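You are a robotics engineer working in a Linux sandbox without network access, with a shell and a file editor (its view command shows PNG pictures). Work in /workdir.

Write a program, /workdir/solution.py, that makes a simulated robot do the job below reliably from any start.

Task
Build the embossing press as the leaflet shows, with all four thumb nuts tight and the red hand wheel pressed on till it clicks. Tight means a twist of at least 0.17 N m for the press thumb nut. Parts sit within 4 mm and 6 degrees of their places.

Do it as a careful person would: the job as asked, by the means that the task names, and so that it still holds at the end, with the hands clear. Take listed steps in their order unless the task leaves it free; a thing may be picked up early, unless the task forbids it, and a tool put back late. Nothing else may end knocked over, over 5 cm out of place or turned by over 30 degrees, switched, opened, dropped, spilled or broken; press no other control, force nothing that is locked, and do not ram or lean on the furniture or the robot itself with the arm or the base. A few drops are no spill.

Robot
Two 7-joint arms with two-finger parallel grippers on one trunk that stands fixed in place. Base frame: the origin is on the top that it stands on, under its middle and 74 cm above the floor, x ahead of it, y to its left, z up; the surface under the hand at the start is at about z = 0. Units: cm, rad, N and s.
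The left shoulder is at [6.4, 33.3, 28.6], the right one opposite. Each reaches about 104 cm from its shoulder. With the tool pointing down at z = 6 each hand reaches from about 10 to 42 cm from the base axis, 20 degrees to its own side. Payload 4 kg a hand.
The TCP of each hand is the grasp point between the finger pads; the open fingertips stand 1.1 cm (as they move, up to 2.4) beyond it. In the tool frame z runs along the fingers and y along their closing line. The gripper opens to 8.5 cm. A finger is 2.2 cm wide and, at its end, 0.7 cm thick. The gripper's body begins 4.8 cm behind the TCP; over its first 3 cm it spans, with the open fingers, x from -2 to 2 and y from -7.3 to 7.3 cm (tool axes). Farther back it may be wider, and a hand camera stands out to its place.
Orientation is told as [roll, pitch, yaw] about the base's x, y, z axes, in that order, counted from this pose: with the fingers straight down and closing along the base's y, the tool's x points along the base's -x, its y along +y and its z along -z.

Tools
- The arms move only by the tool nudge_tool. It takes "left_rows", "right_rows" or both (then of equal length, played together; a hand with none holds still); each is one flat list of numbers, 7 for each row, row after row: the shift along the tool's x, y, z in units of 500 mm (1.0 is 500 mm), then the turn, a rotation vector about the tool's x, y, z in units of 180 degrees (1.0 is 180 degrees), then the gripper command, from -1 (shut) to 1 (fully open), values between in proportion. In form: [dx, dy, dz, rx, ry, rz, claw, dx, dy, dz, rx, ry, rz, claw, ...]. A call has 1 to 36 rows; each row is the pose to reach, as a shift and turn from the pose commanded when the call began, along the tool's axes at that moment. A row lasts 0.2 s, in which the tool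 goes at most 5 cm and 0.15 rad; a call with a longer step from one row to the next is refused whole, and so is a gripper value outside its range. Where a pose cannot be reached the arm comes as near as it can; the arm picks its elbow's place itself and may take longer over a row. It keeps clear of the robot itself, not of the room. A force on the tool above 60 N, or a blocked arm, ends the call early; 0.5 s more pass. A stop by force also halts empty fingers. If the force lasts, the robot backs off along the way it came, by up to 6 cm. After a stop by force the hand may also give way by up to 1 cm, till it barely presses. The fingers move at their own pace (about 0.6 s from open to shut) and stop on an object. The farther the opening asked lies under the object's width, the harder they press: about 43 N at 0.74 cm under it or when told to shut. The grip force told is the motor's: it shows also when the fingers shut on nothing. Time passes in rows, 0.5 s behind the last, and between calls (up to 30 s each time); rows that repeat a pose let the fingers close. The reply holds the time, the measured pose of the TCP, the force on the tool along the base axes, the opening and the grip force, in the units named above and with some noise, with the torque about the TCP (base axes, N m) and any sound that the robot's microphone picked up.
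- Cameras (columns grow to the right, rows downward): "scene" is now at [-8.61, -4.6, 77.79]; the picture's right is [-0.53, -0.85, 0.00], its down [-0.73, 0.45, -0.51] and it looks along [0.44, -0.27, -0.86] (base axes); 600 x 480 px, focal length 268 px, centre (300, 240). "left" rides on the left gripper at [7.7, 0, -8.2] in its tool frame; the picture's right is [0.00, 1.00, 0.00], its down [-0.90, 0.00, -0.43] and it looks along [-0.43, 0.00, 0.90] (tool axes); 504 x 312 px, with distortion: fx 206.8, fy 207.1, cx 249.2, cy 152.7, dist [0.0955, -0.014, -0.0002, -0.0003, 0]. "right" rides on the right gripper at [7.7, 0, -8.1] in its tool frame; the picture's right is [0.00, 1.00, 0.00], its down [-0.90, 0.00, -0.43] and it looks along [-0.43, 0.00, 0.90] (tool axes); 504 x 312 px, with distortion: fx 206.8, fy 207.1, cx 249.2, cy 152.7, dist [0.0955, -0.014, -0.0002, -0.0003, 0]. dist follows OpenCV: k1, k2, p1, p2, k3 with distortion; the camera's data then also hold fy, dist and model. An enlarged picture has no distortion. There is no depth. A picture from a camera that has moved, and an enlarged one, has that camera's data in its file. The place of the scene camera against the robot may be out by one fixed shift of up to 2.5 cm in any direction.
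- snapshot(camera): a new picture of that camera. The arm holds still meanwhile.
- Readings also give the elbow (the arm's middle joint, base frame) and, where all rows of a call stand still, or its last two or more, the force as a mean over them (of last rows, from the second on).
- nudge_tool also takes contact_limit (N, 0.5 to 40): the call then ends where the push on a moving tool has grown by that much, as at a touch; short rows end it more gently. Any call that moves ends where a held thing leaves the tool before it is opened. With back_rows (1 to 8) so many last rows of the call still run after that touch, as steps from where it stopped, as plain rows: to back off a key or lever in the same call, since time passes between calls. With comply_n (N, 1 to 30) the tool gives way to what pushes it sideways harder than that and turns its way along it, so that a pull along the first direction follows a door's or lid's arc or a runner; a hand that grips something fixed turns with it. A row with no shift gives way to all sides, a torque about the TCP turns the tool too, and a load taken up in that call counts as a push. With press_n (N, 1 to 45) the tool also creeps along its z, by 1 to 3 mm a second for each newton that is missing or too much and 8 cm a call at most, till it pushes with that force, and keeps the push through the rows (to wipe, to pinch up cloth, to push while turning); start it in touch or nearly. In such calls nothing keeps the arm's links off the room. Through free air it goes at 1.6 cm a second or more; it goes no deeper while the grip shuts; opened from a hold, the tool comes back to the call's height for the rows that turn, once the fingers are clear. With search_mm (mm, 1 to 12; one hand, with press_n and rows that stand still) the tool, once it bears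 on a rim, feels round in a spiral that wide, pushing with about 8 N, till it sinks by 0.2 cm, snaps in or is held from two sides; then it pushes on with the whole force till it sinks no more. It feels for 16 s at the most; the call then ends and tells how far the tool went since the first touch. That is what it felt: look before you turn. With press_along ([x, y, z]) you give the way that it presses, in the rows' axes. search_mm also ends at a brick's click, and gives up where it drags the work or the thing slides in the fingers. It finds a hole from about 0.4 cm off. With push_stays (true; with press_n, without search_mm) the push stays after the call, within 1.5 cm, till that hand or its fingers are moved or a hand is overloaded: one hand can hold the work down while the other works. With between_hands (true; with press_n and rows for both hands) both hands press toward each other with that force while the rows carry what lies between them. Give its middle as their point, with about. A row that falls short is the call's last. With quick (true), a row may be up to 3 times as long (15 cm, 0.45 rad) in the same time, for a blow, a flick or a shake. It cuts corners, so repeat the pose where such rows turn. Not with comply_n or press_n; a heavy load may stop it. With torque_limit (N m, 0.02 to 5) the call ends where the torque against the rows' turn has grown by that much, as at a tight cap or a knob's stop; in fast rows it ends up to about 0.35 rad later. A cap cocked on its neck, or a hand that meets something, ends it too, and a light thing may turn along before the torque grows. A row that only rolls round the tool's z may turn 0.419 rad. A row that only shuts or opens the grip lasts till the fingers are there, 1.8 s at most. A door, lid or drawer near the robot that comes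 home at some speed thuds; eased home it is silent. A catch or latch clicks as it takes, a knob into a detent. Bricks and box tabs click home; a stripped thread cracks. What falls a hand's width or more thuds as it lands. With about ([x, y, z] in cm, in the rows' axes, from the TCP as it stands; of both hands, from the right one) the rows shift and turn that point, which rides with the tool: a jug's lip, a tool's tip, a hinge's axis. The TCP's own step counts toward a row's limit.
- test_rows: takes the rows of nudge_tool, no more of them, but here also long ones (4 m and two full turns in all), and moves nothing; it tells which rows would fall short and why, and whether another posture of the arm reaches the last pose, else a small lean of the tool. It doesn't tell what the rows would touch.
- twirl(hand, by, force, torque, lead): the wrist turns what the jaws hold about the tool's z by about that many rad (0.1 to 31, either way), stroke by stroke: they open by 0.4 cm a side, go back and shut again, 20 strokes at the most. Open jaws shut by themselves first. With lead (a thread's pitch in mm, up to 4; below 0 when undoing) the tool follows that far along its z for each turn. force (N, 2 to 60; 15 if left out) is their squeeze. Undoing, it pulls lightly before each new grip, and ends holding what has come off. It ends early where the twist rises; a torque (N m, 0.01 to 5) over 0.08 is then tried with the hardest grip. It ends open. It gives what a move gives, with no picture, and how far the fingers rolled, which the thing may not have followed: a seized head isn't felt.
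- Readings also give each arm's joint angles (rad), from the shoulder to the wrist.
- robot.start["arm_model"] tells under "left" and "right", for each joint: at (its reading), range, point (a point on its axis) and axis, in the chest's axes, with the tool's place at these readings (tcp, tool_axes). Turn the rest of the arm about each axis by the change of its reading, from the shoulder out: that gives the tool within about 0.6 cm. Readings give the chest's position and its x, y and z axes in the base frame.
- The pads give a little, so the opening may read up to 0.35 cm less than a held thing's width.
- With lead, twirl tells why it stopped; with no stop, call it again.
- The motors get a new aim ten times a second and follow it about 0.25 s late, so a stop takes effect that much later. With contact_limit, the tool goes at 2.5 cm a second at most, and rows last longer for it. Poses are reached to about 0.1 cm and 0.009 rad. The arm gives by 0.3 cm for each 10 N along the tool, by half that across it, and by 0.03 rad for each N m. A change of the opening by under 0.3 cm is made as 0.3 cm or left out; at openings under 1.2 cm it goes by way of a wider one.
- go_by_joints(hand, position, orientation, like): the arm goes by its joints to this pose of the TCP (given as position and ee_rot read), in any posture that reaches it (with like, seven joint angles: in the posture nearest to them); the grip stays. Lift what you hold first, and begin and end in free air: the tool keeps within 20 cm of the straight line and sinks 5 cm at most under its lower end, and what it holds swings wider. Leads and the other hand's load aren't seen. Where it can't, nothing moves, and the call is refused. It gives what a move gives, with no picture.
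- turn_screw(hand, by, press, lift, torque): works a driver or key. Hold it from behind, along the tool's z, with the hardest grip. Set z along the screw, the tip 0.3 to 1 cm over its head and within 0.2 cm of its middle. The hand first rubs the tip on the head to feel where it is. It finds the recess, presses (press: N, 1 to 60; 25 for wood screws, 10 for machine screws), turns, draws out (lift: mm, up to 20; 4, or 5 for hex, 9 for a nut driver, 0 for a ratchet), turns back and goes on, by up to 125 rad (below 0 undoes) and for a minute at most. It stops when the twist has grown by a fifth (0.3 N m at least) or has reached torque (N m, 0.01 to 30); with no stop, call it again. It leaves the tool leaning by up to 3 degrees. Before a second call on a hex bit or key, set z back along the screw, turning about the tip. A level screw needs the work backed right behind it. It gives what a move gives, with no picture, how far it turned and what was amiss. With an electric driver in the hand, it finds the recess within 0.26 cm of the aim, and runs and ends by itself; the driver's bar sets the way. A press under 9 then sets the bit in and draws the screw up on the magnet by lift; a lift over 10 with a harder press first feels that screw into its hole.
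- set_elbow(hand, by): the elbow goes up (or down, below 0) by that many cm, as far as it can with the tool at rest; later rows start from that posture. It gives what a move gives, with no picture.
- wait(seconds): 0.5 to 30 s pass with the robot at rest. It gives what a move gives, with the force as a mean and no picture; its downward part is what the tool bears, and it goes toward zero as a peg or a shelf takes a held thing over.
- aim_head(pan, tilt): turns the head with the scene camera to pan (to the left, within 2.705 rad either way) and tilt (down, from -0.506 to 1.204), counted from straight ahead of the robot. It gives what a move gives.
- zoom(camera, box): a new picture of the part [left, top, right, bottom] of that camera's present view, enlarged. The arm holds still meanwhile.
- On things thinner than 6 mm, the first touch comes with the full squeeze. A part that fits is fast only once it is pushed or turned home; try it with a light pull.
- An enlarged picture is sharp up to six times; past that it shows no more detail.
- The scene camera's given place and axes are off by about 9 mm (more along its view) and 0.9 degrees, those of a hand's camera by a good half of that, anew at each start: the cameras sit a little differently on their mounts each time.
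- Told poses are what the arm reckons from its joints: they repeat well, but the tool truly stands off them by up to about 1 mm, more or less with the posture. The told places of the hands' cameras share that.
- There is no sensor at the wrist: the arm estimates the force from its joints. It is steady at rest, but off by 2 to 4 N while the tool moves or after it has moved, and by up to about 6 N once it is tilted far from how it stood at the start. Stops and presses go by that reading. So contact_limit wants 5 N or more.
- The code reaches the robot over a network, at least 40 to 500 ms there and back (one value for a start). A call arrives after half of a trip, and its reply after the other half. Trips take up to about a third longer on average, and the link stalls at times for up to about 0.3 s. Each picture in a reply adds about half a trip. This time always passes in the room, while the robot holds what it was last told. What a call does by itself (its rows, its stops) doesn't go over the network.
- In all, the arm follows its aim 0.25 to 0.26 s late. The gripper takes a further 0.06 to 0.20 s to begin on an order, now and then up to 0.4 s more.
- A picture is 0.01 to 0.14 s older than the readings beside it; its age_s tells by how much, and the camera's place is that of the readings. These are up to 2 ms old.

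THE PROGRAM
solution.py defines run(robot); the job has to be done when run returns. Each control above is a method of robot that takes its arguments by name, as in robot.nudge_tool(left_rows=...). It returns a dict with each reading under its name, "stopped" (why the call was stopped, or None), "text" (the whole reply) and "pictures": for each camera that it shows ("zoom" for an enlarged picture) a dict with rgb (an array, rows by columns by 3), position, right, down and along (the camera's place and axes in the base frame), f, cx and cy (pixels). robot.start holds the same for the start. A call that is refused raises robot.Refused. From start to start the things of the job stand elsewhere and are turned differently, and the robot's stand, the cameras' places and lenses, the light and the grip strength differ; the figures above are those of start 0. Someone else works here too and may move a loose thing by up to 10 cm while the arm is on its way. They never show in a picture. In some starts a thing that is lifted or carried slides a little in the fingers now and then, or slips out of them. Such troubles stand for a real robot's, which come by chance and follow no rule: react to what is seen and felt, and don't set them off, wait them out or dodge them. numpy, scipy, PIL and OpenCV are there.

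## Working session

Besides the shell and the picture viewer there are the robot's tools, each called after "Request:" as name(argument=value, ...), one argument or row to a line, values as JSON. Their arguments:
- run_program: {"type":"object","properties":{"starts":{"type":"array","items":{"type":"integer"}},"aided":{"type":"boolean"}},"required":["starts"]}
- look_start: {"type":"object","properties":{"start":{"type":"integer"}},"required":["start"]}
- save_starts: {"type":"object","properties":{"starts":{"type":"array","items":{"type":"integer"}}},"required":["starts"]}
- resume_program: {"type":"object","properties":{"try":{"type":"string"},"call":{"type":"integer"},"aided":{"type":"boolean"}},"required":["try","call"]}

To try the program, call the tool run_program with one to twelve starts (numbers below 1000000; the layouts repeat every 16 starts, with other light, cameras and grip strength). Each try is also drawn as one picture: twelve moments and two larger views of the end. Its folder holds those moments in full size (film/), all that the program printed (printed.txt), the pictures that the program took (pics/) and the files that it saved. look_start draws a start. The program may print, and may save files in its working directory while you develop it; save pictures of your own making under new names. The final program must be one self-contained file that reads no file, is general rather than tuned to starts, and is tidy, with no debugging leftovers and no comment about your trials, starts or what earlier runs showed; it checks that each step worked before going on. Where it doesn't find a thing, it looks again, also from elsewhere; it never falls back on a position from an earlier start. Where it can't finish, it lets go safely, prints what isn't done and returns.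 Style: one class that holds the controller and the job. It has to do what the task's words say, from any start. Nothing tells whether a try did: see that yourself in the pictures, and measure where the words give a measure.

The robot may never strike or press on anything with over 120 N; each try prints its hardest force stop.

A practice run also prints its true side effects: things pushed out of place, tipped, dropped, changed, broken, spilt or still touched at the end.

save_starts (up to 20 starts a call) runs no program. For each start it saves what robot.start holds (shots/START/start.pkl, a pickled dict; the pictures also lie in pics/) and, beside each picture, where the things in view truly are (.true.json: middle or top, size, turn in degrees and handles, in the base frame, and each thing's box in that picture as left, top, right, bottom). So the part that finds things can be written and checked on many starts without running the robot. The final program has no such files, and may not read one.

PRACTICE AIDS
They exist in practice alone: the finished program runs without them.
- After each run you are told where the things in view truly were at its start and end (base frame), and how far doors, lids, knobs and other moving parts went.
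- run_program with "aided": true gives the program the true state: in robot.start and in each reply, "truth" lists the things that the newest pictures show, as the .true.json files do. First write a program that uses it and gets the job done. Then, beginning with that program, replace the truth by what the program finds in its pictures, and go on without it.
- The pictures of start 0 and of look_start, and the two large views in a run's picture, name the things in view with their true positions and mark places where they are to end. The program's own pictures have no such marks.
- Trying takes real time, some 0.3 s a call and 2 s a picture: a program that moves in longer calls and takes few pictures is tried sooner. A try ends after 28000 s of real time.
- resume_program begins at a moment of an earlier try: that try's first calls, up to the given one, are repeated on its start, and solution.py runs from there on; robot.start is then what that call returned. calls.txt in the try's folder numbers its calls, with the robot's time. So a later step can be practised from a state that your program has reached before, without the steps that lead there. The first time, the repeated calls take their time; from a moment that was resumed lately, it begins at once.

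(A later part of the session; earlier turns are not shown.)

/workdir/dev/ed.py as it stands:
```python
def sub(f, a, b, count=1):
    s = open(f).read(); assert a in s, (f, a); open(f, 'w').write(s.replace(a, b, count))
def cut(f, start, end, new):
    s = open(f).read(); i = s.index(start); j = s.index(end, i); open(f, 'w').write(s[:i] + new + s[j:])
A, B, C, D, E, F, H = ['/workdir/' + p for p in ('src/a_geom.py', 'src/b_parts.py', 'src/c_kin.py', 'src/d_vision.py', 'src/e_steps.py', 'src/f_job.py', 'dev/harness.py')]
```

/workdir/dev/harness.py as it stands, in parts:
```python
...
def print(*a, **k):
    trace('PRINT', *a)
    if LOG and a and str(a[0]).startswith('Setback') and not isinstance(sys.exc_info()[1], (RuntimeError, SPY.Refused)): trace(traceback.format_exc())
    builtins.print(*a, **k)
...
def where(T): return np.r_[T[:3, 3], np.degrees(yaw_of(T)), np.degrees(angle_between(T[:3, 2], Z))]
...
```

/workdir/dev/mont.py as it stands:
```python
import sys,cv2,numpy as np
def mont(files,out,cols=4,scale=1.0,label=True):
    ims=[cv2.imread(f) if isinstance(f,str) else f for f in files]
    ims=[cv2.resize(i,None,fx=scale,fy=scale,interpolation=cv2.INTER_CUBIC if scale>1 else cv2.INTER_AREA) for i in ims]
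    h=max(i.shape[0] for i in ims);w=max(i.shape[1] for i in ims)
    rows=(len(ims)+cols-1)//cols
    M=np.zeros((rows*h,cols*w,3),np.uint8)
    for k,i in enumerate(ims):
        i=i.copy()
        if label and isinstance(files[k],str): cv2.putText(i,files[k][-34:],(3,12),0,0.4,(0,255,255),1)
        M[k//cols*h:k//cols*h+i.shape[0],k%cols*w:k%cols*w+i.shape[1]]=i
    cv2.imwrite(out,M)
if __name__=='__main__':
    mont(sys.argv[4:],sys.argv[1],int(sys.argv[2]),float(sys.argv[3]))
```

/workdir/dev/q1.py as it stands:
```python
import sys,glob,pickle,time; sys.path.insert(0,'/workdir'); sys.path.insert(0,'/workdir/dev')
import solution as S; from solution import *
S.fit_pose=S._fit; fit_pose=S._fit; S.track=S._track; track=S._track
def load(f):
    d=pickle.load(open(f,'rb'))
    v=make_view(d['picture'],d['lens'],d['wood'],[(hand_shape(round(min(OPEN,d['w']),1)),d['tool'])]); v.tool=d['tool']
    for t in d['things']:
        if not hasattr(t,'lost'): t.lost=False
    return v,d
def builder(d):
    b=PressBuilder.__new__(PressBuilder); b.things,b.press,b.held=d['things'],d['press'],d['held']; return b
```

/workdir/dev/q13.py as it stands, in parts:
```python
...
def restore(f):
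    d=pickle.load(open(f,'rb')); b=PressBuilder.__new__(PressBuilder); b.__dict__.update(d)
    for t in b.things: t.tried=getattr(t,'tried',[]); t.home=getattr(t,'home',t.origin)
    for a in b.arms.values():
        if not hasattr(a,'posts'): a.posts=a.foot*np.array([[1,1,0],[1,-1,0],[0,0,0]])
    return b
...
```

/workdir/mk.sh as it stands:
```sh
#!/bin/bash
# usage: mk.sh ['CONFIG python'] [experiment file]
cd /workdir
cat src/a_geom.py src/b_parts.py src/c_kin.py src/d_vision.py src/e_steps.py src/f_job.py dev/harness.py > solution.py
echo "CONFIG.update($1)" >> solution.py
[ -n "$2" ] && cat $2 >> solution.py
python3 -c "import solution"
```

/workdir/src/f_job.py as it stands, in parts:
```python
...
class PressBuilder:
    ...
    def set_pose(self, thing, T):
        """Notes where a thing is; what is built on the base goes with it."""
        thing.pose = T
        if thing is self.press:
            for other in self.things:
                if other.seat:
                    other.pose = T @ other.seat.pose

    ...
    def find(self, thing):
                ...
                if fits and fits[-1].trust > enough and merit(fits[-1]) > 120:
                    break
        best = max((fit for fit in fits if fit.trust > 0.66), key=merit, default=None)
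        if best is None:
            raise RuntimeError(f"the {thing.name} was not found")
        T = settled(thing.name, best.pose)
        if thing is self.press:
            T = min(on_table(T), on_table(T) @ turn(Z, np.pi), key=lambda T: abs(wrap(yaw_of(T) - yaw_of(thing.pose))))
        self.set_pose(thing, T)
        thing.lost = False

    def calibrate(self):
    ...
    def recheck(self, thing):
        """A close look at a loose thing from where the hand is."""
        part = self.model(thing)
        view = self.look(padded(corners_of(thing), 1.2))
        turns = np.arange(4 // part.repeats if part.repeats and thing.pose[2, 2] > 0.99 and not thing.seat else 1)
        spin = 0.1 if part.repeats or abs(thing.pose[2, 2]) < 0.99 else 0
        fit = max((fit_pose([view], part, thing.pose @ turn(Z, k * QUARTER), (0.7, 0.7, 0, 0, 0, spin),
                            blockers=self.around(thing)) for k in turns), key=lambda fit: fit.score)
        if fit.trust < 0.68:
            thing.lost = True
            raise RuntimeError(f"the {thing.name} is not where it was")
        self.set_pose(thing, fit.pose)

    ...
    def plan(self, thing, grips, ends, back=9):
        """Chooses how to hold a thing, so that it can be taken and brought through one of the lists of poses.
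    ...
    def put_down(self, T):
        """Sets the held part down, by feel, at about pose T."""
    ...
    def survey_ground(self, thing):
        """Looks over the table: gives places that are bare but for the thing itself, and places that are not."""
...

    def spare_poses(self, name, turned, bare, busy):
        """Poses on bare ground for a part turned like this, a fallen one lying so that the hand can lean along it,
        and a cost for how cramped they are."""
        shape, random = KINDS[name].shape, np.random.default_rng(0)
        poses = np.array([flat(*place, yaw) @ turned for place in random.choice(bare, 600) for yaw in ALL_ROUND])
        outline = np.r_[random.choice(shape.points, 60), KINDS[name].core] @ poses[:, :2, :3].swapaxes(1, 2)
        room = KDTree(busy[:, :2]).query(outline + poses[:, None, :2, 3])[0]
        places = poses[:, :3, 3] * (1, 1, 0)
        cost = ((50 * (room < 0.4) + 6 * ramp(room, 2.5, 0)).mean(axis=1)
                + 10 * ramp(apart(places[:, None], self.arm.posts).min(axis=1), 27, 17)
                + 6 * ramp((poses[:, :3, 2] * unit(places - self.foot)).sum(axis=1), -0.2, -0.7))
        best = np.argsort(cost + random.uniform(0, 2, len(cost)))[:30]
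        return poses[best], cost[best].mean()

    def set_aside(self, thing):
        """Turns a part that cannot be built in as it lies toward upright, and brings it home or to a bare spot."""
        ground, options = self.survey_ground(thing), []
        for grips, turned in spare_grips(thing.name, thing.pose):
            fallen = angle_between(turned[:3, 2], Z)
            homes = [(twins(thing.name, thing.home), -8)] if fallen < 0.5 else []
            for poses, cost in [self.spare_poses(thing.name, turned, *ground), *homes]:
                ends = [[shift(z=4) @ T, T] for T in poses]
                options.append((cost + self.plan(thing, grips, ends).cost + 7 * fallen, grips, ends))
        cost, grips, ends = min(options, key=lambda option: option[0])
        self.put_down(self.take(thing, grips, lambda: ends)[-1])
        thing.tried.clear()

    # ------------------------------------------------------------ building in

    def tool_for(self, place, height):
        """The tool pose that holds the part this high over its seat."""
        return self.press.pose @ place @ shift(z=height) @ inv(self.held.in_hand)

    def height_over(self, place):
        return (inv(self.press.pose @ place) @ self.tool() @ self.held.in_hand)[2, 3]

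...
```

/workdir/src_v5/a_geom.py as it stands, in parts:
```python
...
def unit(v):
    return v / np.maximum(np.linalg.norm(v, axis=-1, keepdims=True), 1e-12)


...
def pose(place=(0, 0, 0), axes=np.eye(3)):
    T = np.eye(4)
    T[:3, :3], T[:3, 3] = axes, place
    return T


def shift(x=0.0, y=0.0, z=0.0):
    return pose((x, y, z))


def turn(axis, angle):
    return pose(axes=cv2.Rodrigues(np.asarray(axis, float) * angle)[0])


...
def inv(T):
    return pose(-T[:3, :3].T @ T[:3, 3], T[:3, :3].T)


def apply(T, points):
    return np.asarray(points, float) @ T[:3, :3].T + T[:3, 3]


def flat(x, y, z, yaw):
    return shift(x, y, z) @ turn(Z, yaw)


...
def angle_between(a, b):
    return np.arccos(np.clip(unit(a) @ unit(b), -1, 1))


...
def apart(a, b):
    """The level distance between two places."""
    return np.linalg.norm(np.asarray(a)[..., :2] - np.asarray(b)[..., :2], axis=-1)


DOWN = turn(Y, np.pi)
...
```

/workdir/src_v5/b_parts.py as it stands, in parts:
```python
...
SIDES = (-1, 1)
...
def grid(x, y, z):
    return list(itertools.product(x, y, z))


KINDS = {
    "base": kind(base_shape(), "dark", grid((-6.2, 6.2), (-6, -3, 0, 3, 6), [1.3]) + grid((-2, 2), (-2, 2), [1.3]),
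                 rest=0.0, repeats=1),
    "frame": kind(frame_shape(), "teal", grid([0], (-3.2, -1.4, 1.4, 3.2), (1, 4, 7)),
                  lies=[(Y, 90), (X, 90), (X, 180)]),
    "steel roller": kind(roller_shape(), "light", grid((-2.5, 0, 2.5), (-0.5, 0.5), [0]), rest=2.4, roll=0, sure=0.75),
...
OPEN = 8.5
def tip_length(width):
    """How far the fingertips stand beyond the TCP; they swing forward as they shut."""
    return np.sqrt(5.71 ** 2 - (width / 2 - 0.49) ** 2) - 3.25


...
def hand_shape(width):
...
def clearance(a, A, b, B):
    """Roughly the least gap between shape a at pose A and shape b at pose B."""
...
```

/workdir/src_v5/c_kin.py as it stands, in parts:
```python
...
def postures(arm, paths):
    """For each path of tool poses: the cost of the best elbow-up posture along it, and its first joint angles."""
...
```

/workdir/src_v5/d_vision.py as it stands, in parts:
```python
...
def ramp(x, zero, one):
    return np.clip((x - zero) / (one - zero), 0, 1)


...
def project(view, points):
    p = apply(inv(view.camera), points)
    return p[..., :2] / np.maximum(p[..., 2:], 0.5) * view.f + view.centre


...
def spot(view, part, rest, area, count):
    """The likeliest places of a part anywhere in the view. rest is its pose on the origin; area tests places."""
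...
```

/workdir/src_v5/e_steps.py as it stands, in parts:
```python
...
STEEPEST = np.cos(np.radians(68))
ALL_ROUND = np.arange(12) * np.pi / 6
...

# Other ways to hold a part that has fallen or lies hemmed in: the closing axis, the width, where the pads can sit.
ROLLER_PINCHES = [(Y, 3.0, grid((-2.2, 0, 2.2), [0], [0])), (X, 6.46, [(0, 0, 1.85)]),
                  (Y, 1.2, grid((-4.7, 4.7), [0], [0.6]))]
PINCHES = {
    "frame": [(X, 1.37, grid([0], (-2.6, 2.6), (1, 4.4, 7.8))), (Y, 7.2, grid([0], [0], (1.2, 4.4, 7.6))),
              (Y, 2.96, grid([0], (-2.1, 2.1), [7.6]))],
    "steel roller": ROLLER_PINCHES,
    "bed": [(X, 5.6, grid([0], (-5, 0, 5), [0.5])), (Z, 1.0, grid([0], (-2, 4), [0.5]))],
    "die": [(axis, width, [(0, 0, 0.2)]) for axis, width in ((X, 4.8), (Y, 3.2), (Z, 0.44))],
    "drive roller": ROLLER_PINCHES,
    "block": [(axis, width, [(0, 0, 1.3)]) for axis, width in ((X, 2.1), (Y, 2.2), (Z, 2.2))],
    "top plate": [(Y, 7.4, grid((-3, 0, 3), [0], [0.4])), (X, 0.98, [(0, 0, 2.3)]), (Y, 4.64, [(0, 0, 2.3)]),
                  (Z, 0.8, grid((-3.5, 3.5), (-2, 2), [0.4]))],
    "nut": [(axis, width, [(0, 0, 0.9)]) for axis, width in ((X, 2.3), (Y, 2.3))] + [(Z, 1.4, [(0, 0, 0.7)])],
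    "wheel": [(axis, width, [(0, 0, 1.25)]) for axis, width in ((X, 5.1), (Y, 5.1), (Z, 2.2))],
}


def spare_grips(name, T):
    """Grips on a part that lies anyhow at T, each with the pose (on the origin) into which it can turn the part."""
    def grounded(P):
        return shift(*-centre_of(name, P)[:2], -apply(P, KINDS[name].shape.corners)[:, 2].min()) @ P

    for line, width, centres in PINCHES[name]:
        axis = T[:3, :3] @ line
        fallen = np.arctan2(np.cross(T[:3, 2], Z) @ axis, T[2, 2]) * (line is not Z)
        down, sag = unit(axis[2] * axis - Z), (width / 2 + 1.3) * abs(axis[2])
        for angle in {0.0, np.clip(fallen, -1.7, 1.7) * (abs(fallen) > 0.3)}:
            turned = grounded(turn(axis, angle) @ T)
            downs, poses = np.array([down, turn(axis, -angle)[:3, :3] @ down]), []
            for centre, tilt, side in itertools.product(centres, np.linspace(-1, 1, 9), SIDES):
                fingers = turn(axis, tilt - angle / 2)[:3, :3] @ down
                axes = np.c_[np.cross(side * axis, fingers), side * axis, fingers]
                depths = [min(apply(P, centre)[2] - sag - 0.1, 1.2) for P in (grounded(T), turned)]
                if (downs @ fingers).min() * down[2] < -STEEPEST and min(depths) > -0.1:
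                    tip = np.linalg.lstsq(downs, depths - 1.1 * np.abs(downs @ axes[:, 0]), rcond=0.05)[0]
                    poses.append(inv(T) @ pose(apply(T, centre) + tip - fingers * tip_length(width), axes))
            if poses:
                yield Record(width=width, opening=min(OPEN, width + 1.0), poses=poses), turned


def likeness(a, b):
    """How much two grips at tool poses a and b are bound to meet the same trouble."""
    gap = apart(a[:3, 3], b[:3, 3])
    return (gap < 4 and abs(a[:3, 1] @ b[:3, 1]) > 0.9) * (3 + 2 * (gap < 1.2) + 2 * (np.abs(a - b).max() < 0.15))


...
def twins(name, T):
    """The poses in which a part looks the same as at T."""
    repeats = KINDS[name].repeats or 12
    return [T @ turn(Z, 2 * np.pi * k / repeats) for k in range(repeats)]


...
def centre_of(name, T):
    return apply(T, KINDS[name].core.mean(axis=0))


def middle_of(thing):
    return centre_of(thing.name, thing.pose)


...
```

```bash
cd /workdir && grep -E "examine|take|put down|PRINT|found|recheck|plan" runs/027_start82/log.txt | cut -c1-130 | grep -v "hindrance 4" | head -50
```

```text
  95  206.3   examine frame [ 34.29 -38.5  13.64 80.31  0.41] -> [ 33.56 -38.07  2.95 132.5  54.84] trust 1.07 ev 888
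  95  206.3 found frame [ 33.56 -38.07  2.95 132.5  54.84]
  98  222.3   plan frame 2.96 cost 2.85 hindrance 1.17
  98  222.3   plan frame 2.96 cost 3.32 hindrance 2.56
  98  222.3   plan frame 2.96 cost 3.55 hindrance 2.56
  98  222.3   plan frame 2.96 cost 3.55 hindrance 2.56
 101  254.9   recheck frame trust [1.11] score 1.11 [0.  0.03 0. ]
 104  262.3 PRINT Setback: the fingers met something on the way to the frame.
 111  278.5   examine frame [ 33.53 -38.09  2.95 132.52 54.84] -> [ 33.23 -37.67  3.12 126.4  58.96] trust 1.06 ev 1162
 111  278.5 found frame [ 33.23 -37.67  3.12 126.4  58.96]
 114  290.5   plan frame 1.37 cost 15.57 hindrance 6.13
 114  290.5   plan frame 1.37 cost 9.49 hindrance 2.04
 114  290.5   plan frame 2.96 cost 12.24 hindrance 7.42
 114  290.5   plan frame 1.37 cost 9.49 hindrance 2.04
 117  318.7   recheck frame trust [0.9] score 0.90 [0.04 0.04 0. ]
 123  328.7 take frame 1.40 (1.37) lean 53.11 radial 34.79
 123  328.7 put down [ 19.02 -29.55  1.15 -143.6  53.55]
 136  362.7   examine frame [ 18.94 -29.57  0.63 -143.37  54.02] -> [ 19.27 -29.46  0.67 132.79 90. ] trust 1.09 ev 1234
 136  362.7 found frame [ 19.27 -29.46  0.69 132.79 90. ]
 139  375.3   plan frame 2.96 cost 3.93 hindrance 0.23
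 139  375.3   plan frame 2.96 cost 3.98 hindrance 0.23
 142  397.4   recheck frame trust [1.1] score 1.10 [-0.  -0.03 0. ]
 145  405.2 PRINT Setback: the fingers met something on the way to the frame.
 153  423.6   examine frame [ 19.21 -29.53  0.69 147.13 90. ] -> [ 19.29 -29.47  0.65 157.65 90. ] trust 1.09 ev 1229
 153  423.6 found frame [ 19.29 -29.47  0.69 157.65 90. ]
 157  437.4   plan frame 7.20 cost 10.83 hindrance 7
 157  437.4   plan frame 2.96 cost 4.05 hindrance 3
 157  437.4   plan frame 2.96 cost 6.98 hindrance 3.28
 157  437.4   plan frame 2.96 cost 7.04 hindrance 3.28
 157  437.4   plan frame 2.96 cost 7.04 hindrance 3.28
 160  461.2   recheck frame trust [1.12] score 1.12 [ 0.  -0.06 -0. ]
 163  468.7 PRINT Setback: the fingers met something on the way to the frame.
 171  486.7   examine frame [ 19.23 -29.57  0.69 74.82 90. ] -> [ 19.25 -29.51  0.67 64.28 90. ] trust 1.09 ev 1246
 171  486.7 found frame [ 19.25 -29.51  0.69 64.28 90. ]
 175  501.3   plan frame 7.20 cost 13.83 hindrance 10
 175  501.3   plan frame 2.96 cost 4.06 hindrance 3
 175  501.3   plan frame 2.96 cost 7.07 hindrance 3
 175  501.3   plan frame 2.96 cost 7.56 hindrance 3.60
 175  501.3   plan frame 2.96 cost 7.56 hindrance 3.60
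 178  524.3   recheck frame trust [1.07] score 1.07 [ 0.  -0.01 -0. ]
 181  531.8 PRINT Setback: the fingers met something on the way to the frame.
 189  549.8   examine frame [ 19.17 -29.56  0.68 32.48 90. ] -> [ 19.24 -29.49  0.69 173.42 90. ] trust 1.09 ev 1233
 189  549.8 found frame [ 19.24 -29.49  0.69 173.42 90. ]
 193  564.3   plan frame 7.20 cost 16.84 hindrance 13.01
 193  564.3   plan frame 2.96 cost 9.06 hindrance 8
 193  564.3   plan frame 2.96 cost 12.07 hindrance 8
 193  564.3   plan frame 2.96 cost 13.14 hindrance 9.62
 193  564.3   plan frame 2.96 cost 13.14 hindrance 9.62
 196  582.0   recheck frame trust [1.] score 1.00 [-0. -0. -0.]
 199  589.6 PRINT Setback: the fingers met something on the way to the frame.
```

```bash
cd /workdir && head -2 runs/027_start82/calls.txt; tail -1 runs/027_start82/calls.txt; ls runs/027_start82/state*; sed -n '142,147p' runs/027_start82/calls.txt; cd runs/027_start82; python3 /workdir/dev/mont.py /workdir/dev/m.png 3 0.56 fit_0139.jpg fit_0142.jpg fit_0160.jpg ../029_start70/fit_0448.jpg ../029_start70/fit_0451.jpg ../029_start70/fit_0457.jpg
```

```text
1 3.3 s go_by_joints
2 4.3 s nudge_tool
255 749.7 s nudge_tool
runs/027_start82/state_0089.pkl
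runs/027_start82/state_0105.pkl
runs/027_start82/state_0146.pkl
runs/027_start82/state_0164.pkl
runs/027_start82/state_0182.pkl
runs/027_start82/state_0200.pkl
142 397.6 s zoom
143 400.2 s nudge_tool
144 403.4 s nudge_tool
145 405.2 s nudge_tool
146 407.5 s nudge_tool
147 410.8 s go_by_joints
```

View /workdir/dev/m.png

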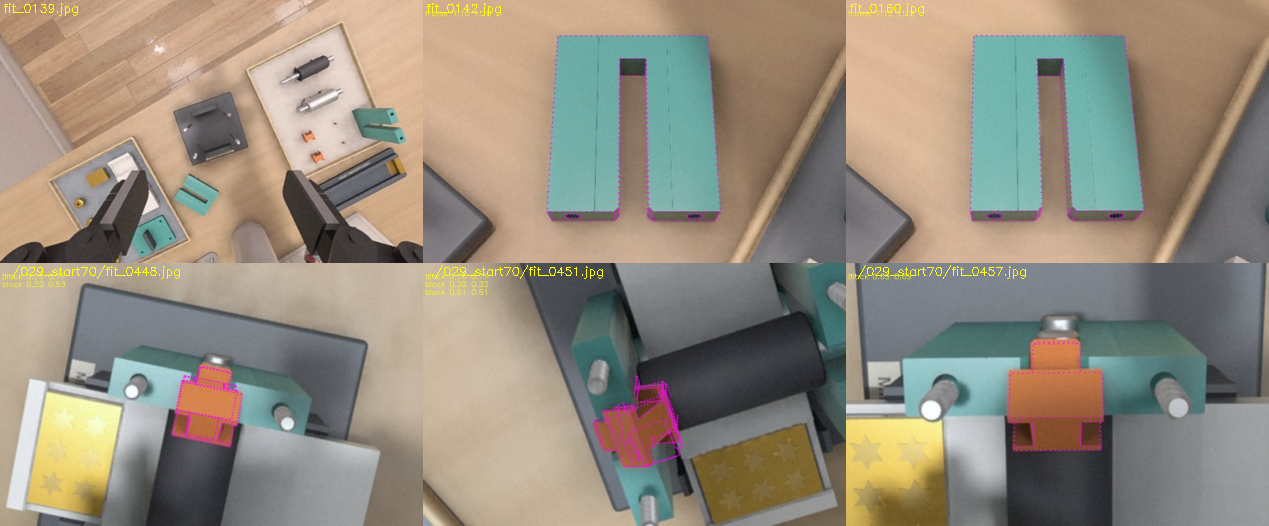

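```bash
cd /workdir && cat > dev/p8.py <<'EOF'
from ed import *
cut(E, "\n\n\n# Other ways to hold", "def likeness", '''

# Other ways to hold a part that has fallen or lies hemmed in: the closing axis, the width, where the pads can sit.
ROLLER_PINCHES = [(Y, 3.0, grid((-2.2, 0, 2.2), [0], [0])), (X, 6.46, [(0, 0, 1.85)]),
                  (Y, 1.2, grid((-4.7, 4.7), [0], [0.6]))]
PINCHES = {
    "frame": [(X, 1.37, grid([0], (-2.6, 2.6), (1, 4.4, 7.8))), (Y, 7.2, grid([0], [0], (1.2, 4.4, 7.6)))],
    "steel roller": ROLLER_PINCHES,
    "bed": [(X, 5.6, grid([0], (-5, 0, 5), [0.5])), (Z, 1.0, grid([0], (-2, 4), [0.5]))],
    "die": [(axis, width, [(0, 0, 0.2)]) for axis, width in ((X, 4.8), (Y, 3.2), (Z, 0.44))],
    "drive roller": ROLLER_PINCHES,
    "block": [(X, 2.1, [(0, 0, 1.3)]), (Y, 2.2, grid((-0.85, 0, 0.85), [0], [1.6])), (Z, 2.2, [(0, 0, 1.1)])],
    "top plate": [(Y, 7.4, grid((-3, 0, 3), [0], [0.4])), (X, 0.98, [(0, 0, 2.3)]), (Y, 4.64, [(0, 0, 2.3)]),
                  (Z, 0.8, grid((-3.5, 3.5), (-2, 2), [0.4]))],
    "nut": [(axis, width, [(0, 0, 0.9)]) for axis, width in ((X, 2.3), (Y, 2.3))] + [(Z, 1.4, [(0, 0, 0.7)])],
    "wheel": [(axis, width, [(0, 0, 1.25)]) for axis, width in ((X, 5.1), (Y, 5.1), (Z, 2.2))],
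}


def spare_grips(name, T, bite):
    """Grips that reach up to bite past the pads' places on a part lying anyhow at T, each with the pose (on the
    origin) into which it can turn the part."""
    shape = KINDS[name].shape

    def grounded(P):
        return shift(*-centre_of(name, P)[:2], -apply(P, shape.corners)[:, 2].min()) @ P

    for line, width, centres in PINCHES[name]:
        axis, opening = T[:3, :3] @ line, min(OPEN, width + 1.0)
        fallen = np.arctan2(np.cross(T[:3, 2], Z) @ axis, T[2, 2]) * (line is not Z)
        down, sag = unit(axis[2] * axis - Z), (width / 2 + 1.3) * abs(axis[2])
        for angle in {0.0, np.clip(fallen, -1.7, 1.7) * (abs(fallen) > 0.3)}:
            turned = grounded(turn(axis, angle) @ T)
            downs, poses = np.array([down, turn(axis, -angle)[:3, :3] @ down]), []
            for centre, tilt, side in itertools.product(centres, np.linspace(-1, 1, 9), SIDES):
                fingers = turn(axis, tilt - angle / 2)[:3, :3] @ down
                axes = np.c_[np.cross(side * axis, fingers), side * axis, fingers]
                depths = [min(apply(P, centre)[2] - sag - 0.1, bite) for P in (grounded(T), turned)]
                if (downs @ fingers).min() * down[2] < -STEEPEST and min(depths) > -0.1:
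                    tip = np.linalg.lstsq(downs, depths - 1.1 * np.abs(downs @ axes[:, 0]), rcond=0.05)[0]
                    poses.append(inv(T) @ pose(apply(T, centre) + tip - fingers * tip_length(width), axes))
            poses = [G for G in poses if clearance(hand_shape(opening), G, shape, np.eye(4)) > 0]
            if poses:
                yield Record(width=width, opening=opening, poses=poses), turned


''')
cut(F, "    def spare_poses(", "    # ------------------------------------------------------------ building in", '''    def spare_poses(self, name, turned, bare, busy):
        """Poses on bare ground for a part turned like this, a fallen one lying so that the hand can lean along it,
        and a cost for how awkward they are."""
        shape, random = KINDS[name].shape, np.random.default_rng(0)
        poses = np.array([flat(*place, yaw) @ turned for place in random.choice(bare, 600) for yaw in ALL_ROUND])
        outline = np.r_[random.choice(shape.points, 60), KINDS[name].core] @ poses[:, :2, :3].swapaxes(1, 2)
        room = KDTree(busy[:, :2]).query(outline + poses[:, None, :2, 3])[0]
        cost = (50 * (room < 0.4).mean(axis=1) + 6 * ramp(room.min(axis=1), 2.5, 0)
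                + 6 * ramp(apart(poses[:, None, :3, 3], self.arm.posts).min(axis=1), 24, 14))
        best = np.argsort(cost + random.uniform(0, 2, len(cost)))[:300]
        leaning = turn(Y, angle_between(turned[:3, 2], Z) / 2) @ DOWN
        holds = [[flat(*centre_of(name, T), np.arctan2(T[1, 2], T[0, 2])) @ leaning] for T in poses[best]]
        cost = cost[best] + np.minimum(postures(self.arm, holds)[0], 30)
        return poses[best[np.argsort(cost)[:20]]], np.sort(cost)[:20].mean()

    def set_aside(self, thing):
        """Turns a part that cannot be built in as it lies toward upright, and brings it home or to a bare spot."""
        ground, options = self.survey_ground(thing), []
        for bite, risk in ((1.2, 0), (0.4, 6)):
            for grips, turned in spare_grips(thing.name, thing.pose, bite):
                fallen = angle_between(turned[:3, 2], Z)
                homes = [(twins(thing.name, thing.home), -8)] if fallen < 0.5 else []
                for poses, cost in [self.spare_poses(thing.name, turned, *ground), *homes]:
                    ends = [[shift(z=4) @ T, T] for T in poses]
                    options.append((risk + cost + self.plan(thing, grips, ends).cost + 7 * fallen, grips, ends))
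        cost, grips, ends = min(options, key=lambda option: option[0])
        self.put_down(self.take(thing, grips, lambda: ends)[-1])
        thing.tried.clear()

''')
sub(F, "        if fit.trust < 0.68:\n", "        if fit.trust < min(0.68, 0.72 * thing.score):\n")
sub(F, "        self.set_pose(thing, T)\n        thing.lost = False\n", "        self.set_pose(thing, T)\n        thing.lost, thing.score = False, best.trust\n")
EOF
PYTHONPATH=dev python3 dev/p8.py && ./mk.sh "keep=True" && cat > dev/q17.py <<'EOF'
from q13 import *
cases=[('026_start76',98,118,'frame'),('026_start76',98,170,'frame'),('027_start82',89,98,'frame'),('027_start82',89,139,'frame'),('025_start79',88,97,'frame'),('029_start70',430,454,'block'),('024_start81',135,None,'steel roller')]
ims=[]
for run,st,n,name in cases:
    b=restore(f'/workdir/runs/{run}/state_{st:04d}.pkl')
    if n is None:
        n=int(next(l for l in open(f'/workdir/runs/{run}/log.txt') if ' spare ' in l).split()[0])
    v,d=load(sorted(f for f in glob.glob(f'/workdir/runs/{run}/view_*.pkl') if int(f[-8:-4])<=n)[-1])
    b.things=d['things']; b.press=d['press']
    t=min([t for t in b.things if t.name==name and not t.seat],key=lambda t:apart(middle_of(t),b.press.pose[:3,3])); t.tried=[]
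    b.look_at=lambda *a,**k:v
    def take(thing,grips,ends):
        p=b.plan(thing,grips,ends()); T=p.path[-1]
        print(run,where(t.pose),'->',grips.width,'lean',round(np.degrees(angle_between((t.pose@p.hold)[:3,2],-Z))),'cost',round(p.cost,1),round(p.hindrance,1),where(T),T[:3,2],round(time.time()-t0),'s')
        im=v.rgb[...,::-1].copy()
        for u in project(v,apply(T,KINDS[name].shape.points)): cv2.circle(im,tuple(u.astype(int)),0,(255,0,255),-1)
        ims.append(im); return p.path
    b.take=take; b.put_down=lambda T:None
    t0=time.time(); b.set_aside(t)
mont(ims,'m.png',3,0.85)
EOF
cd dev && python3 q17.py
```

```text
026_start76 [ 24.59 -53.12   1.86 -91.49  90.06] -> 7.2 lean 34 cost 3.7 0 [ 22.35 -37.13   2.46 178.51  90.06] [ 0.03  1.   -0.  ] 9 s
026_start76 [ 28.01 -31.11   0.69  34.11  90.  ] -> 7.2 lean 43 cost 7.9 3.0 [ 24.35 -38.13   1.29 -55.89  90.  ] [ 0.03  1.   -0.  ] 9 s
027_start82 [ 33.56 -38.07   2.95 132.5   54.84] -> 1.37 lean 50 cost 5.6 0 [ 18.18 -42.72   1.13 162.5   50.15] [ 0.73 -0.23  0.64] 21 s
027_start82 [ 19.27 -29.46   0.69 132.79  90.  ] -> 7.2 lean 45 cost 3.8 0 [ 19.56 -64.93   0.6   86.79   0.  ] [0. 0. 1.] 10 s
025_start79 [  32.7   -31.5     3.25 -133.8    63.09] -> 1.37 lean 59 cost 10.5 3.4 [  17.44  -27.42    2.47 -163.8    63.09] [ 0.78 -0.43  0.45] 26 s
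029_start70 [ 36.12 -35.65   8.82  77.16  52.77] -> 2.2 lean 2 cost 3.6 2.4 [ 24.97 -60.26   0.6  -87.65   0.  ] [ 0. -0.  1.] 17 s
024_start81 [ 33.92 -38.86   5.37  47.94  42.52] -> 3.0 lean 7 cost 43.7 43.2 [ 30.4  -65.16   2.4  -87.04   0.  ] [ 0. -0.  1.] 26 s
```

View /workdir/dev/m.png

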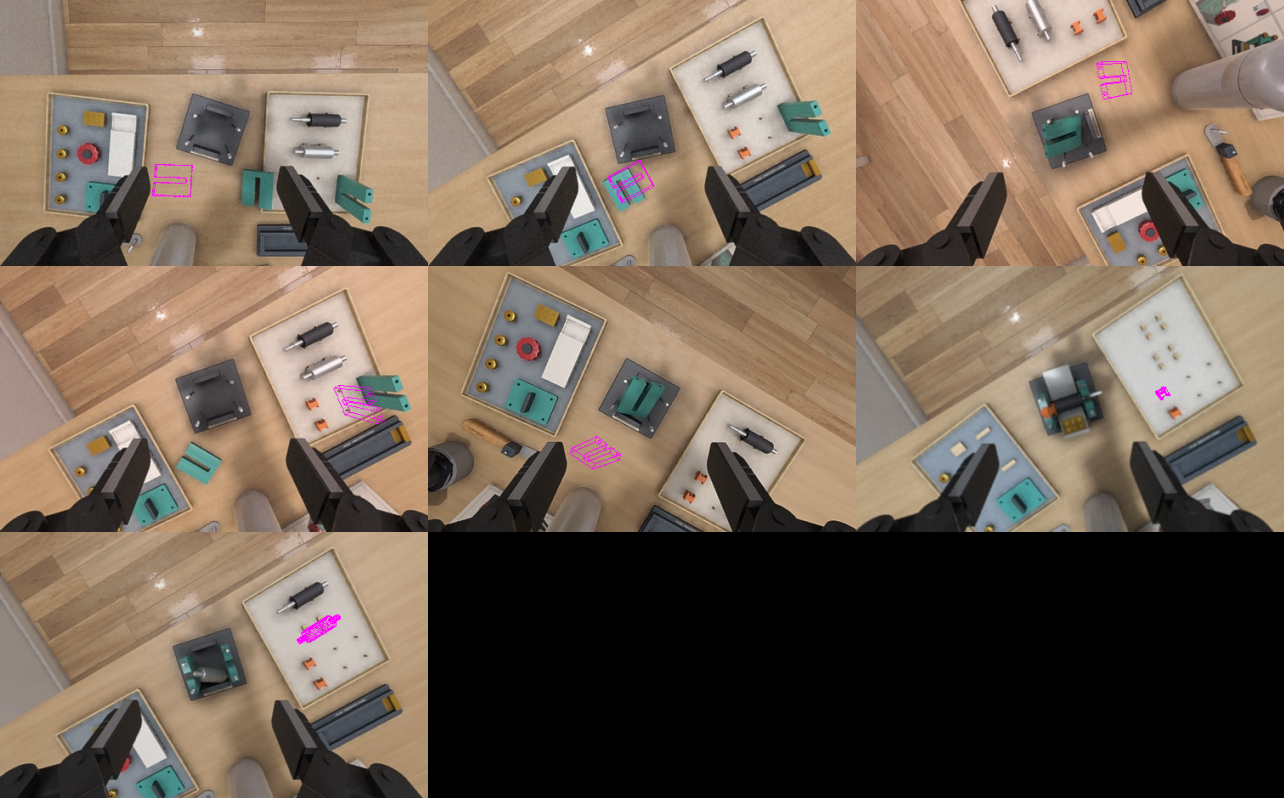

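```bash
cd /workdir && ./mk.sh "keep=True,no_twirl=True,random_drops=2,seed=1" && df -h /workdir | tail -1; du -sh runs
```

```text
/dev/vda        252G  5.0G   77G   7% /
3.6G	runs
```

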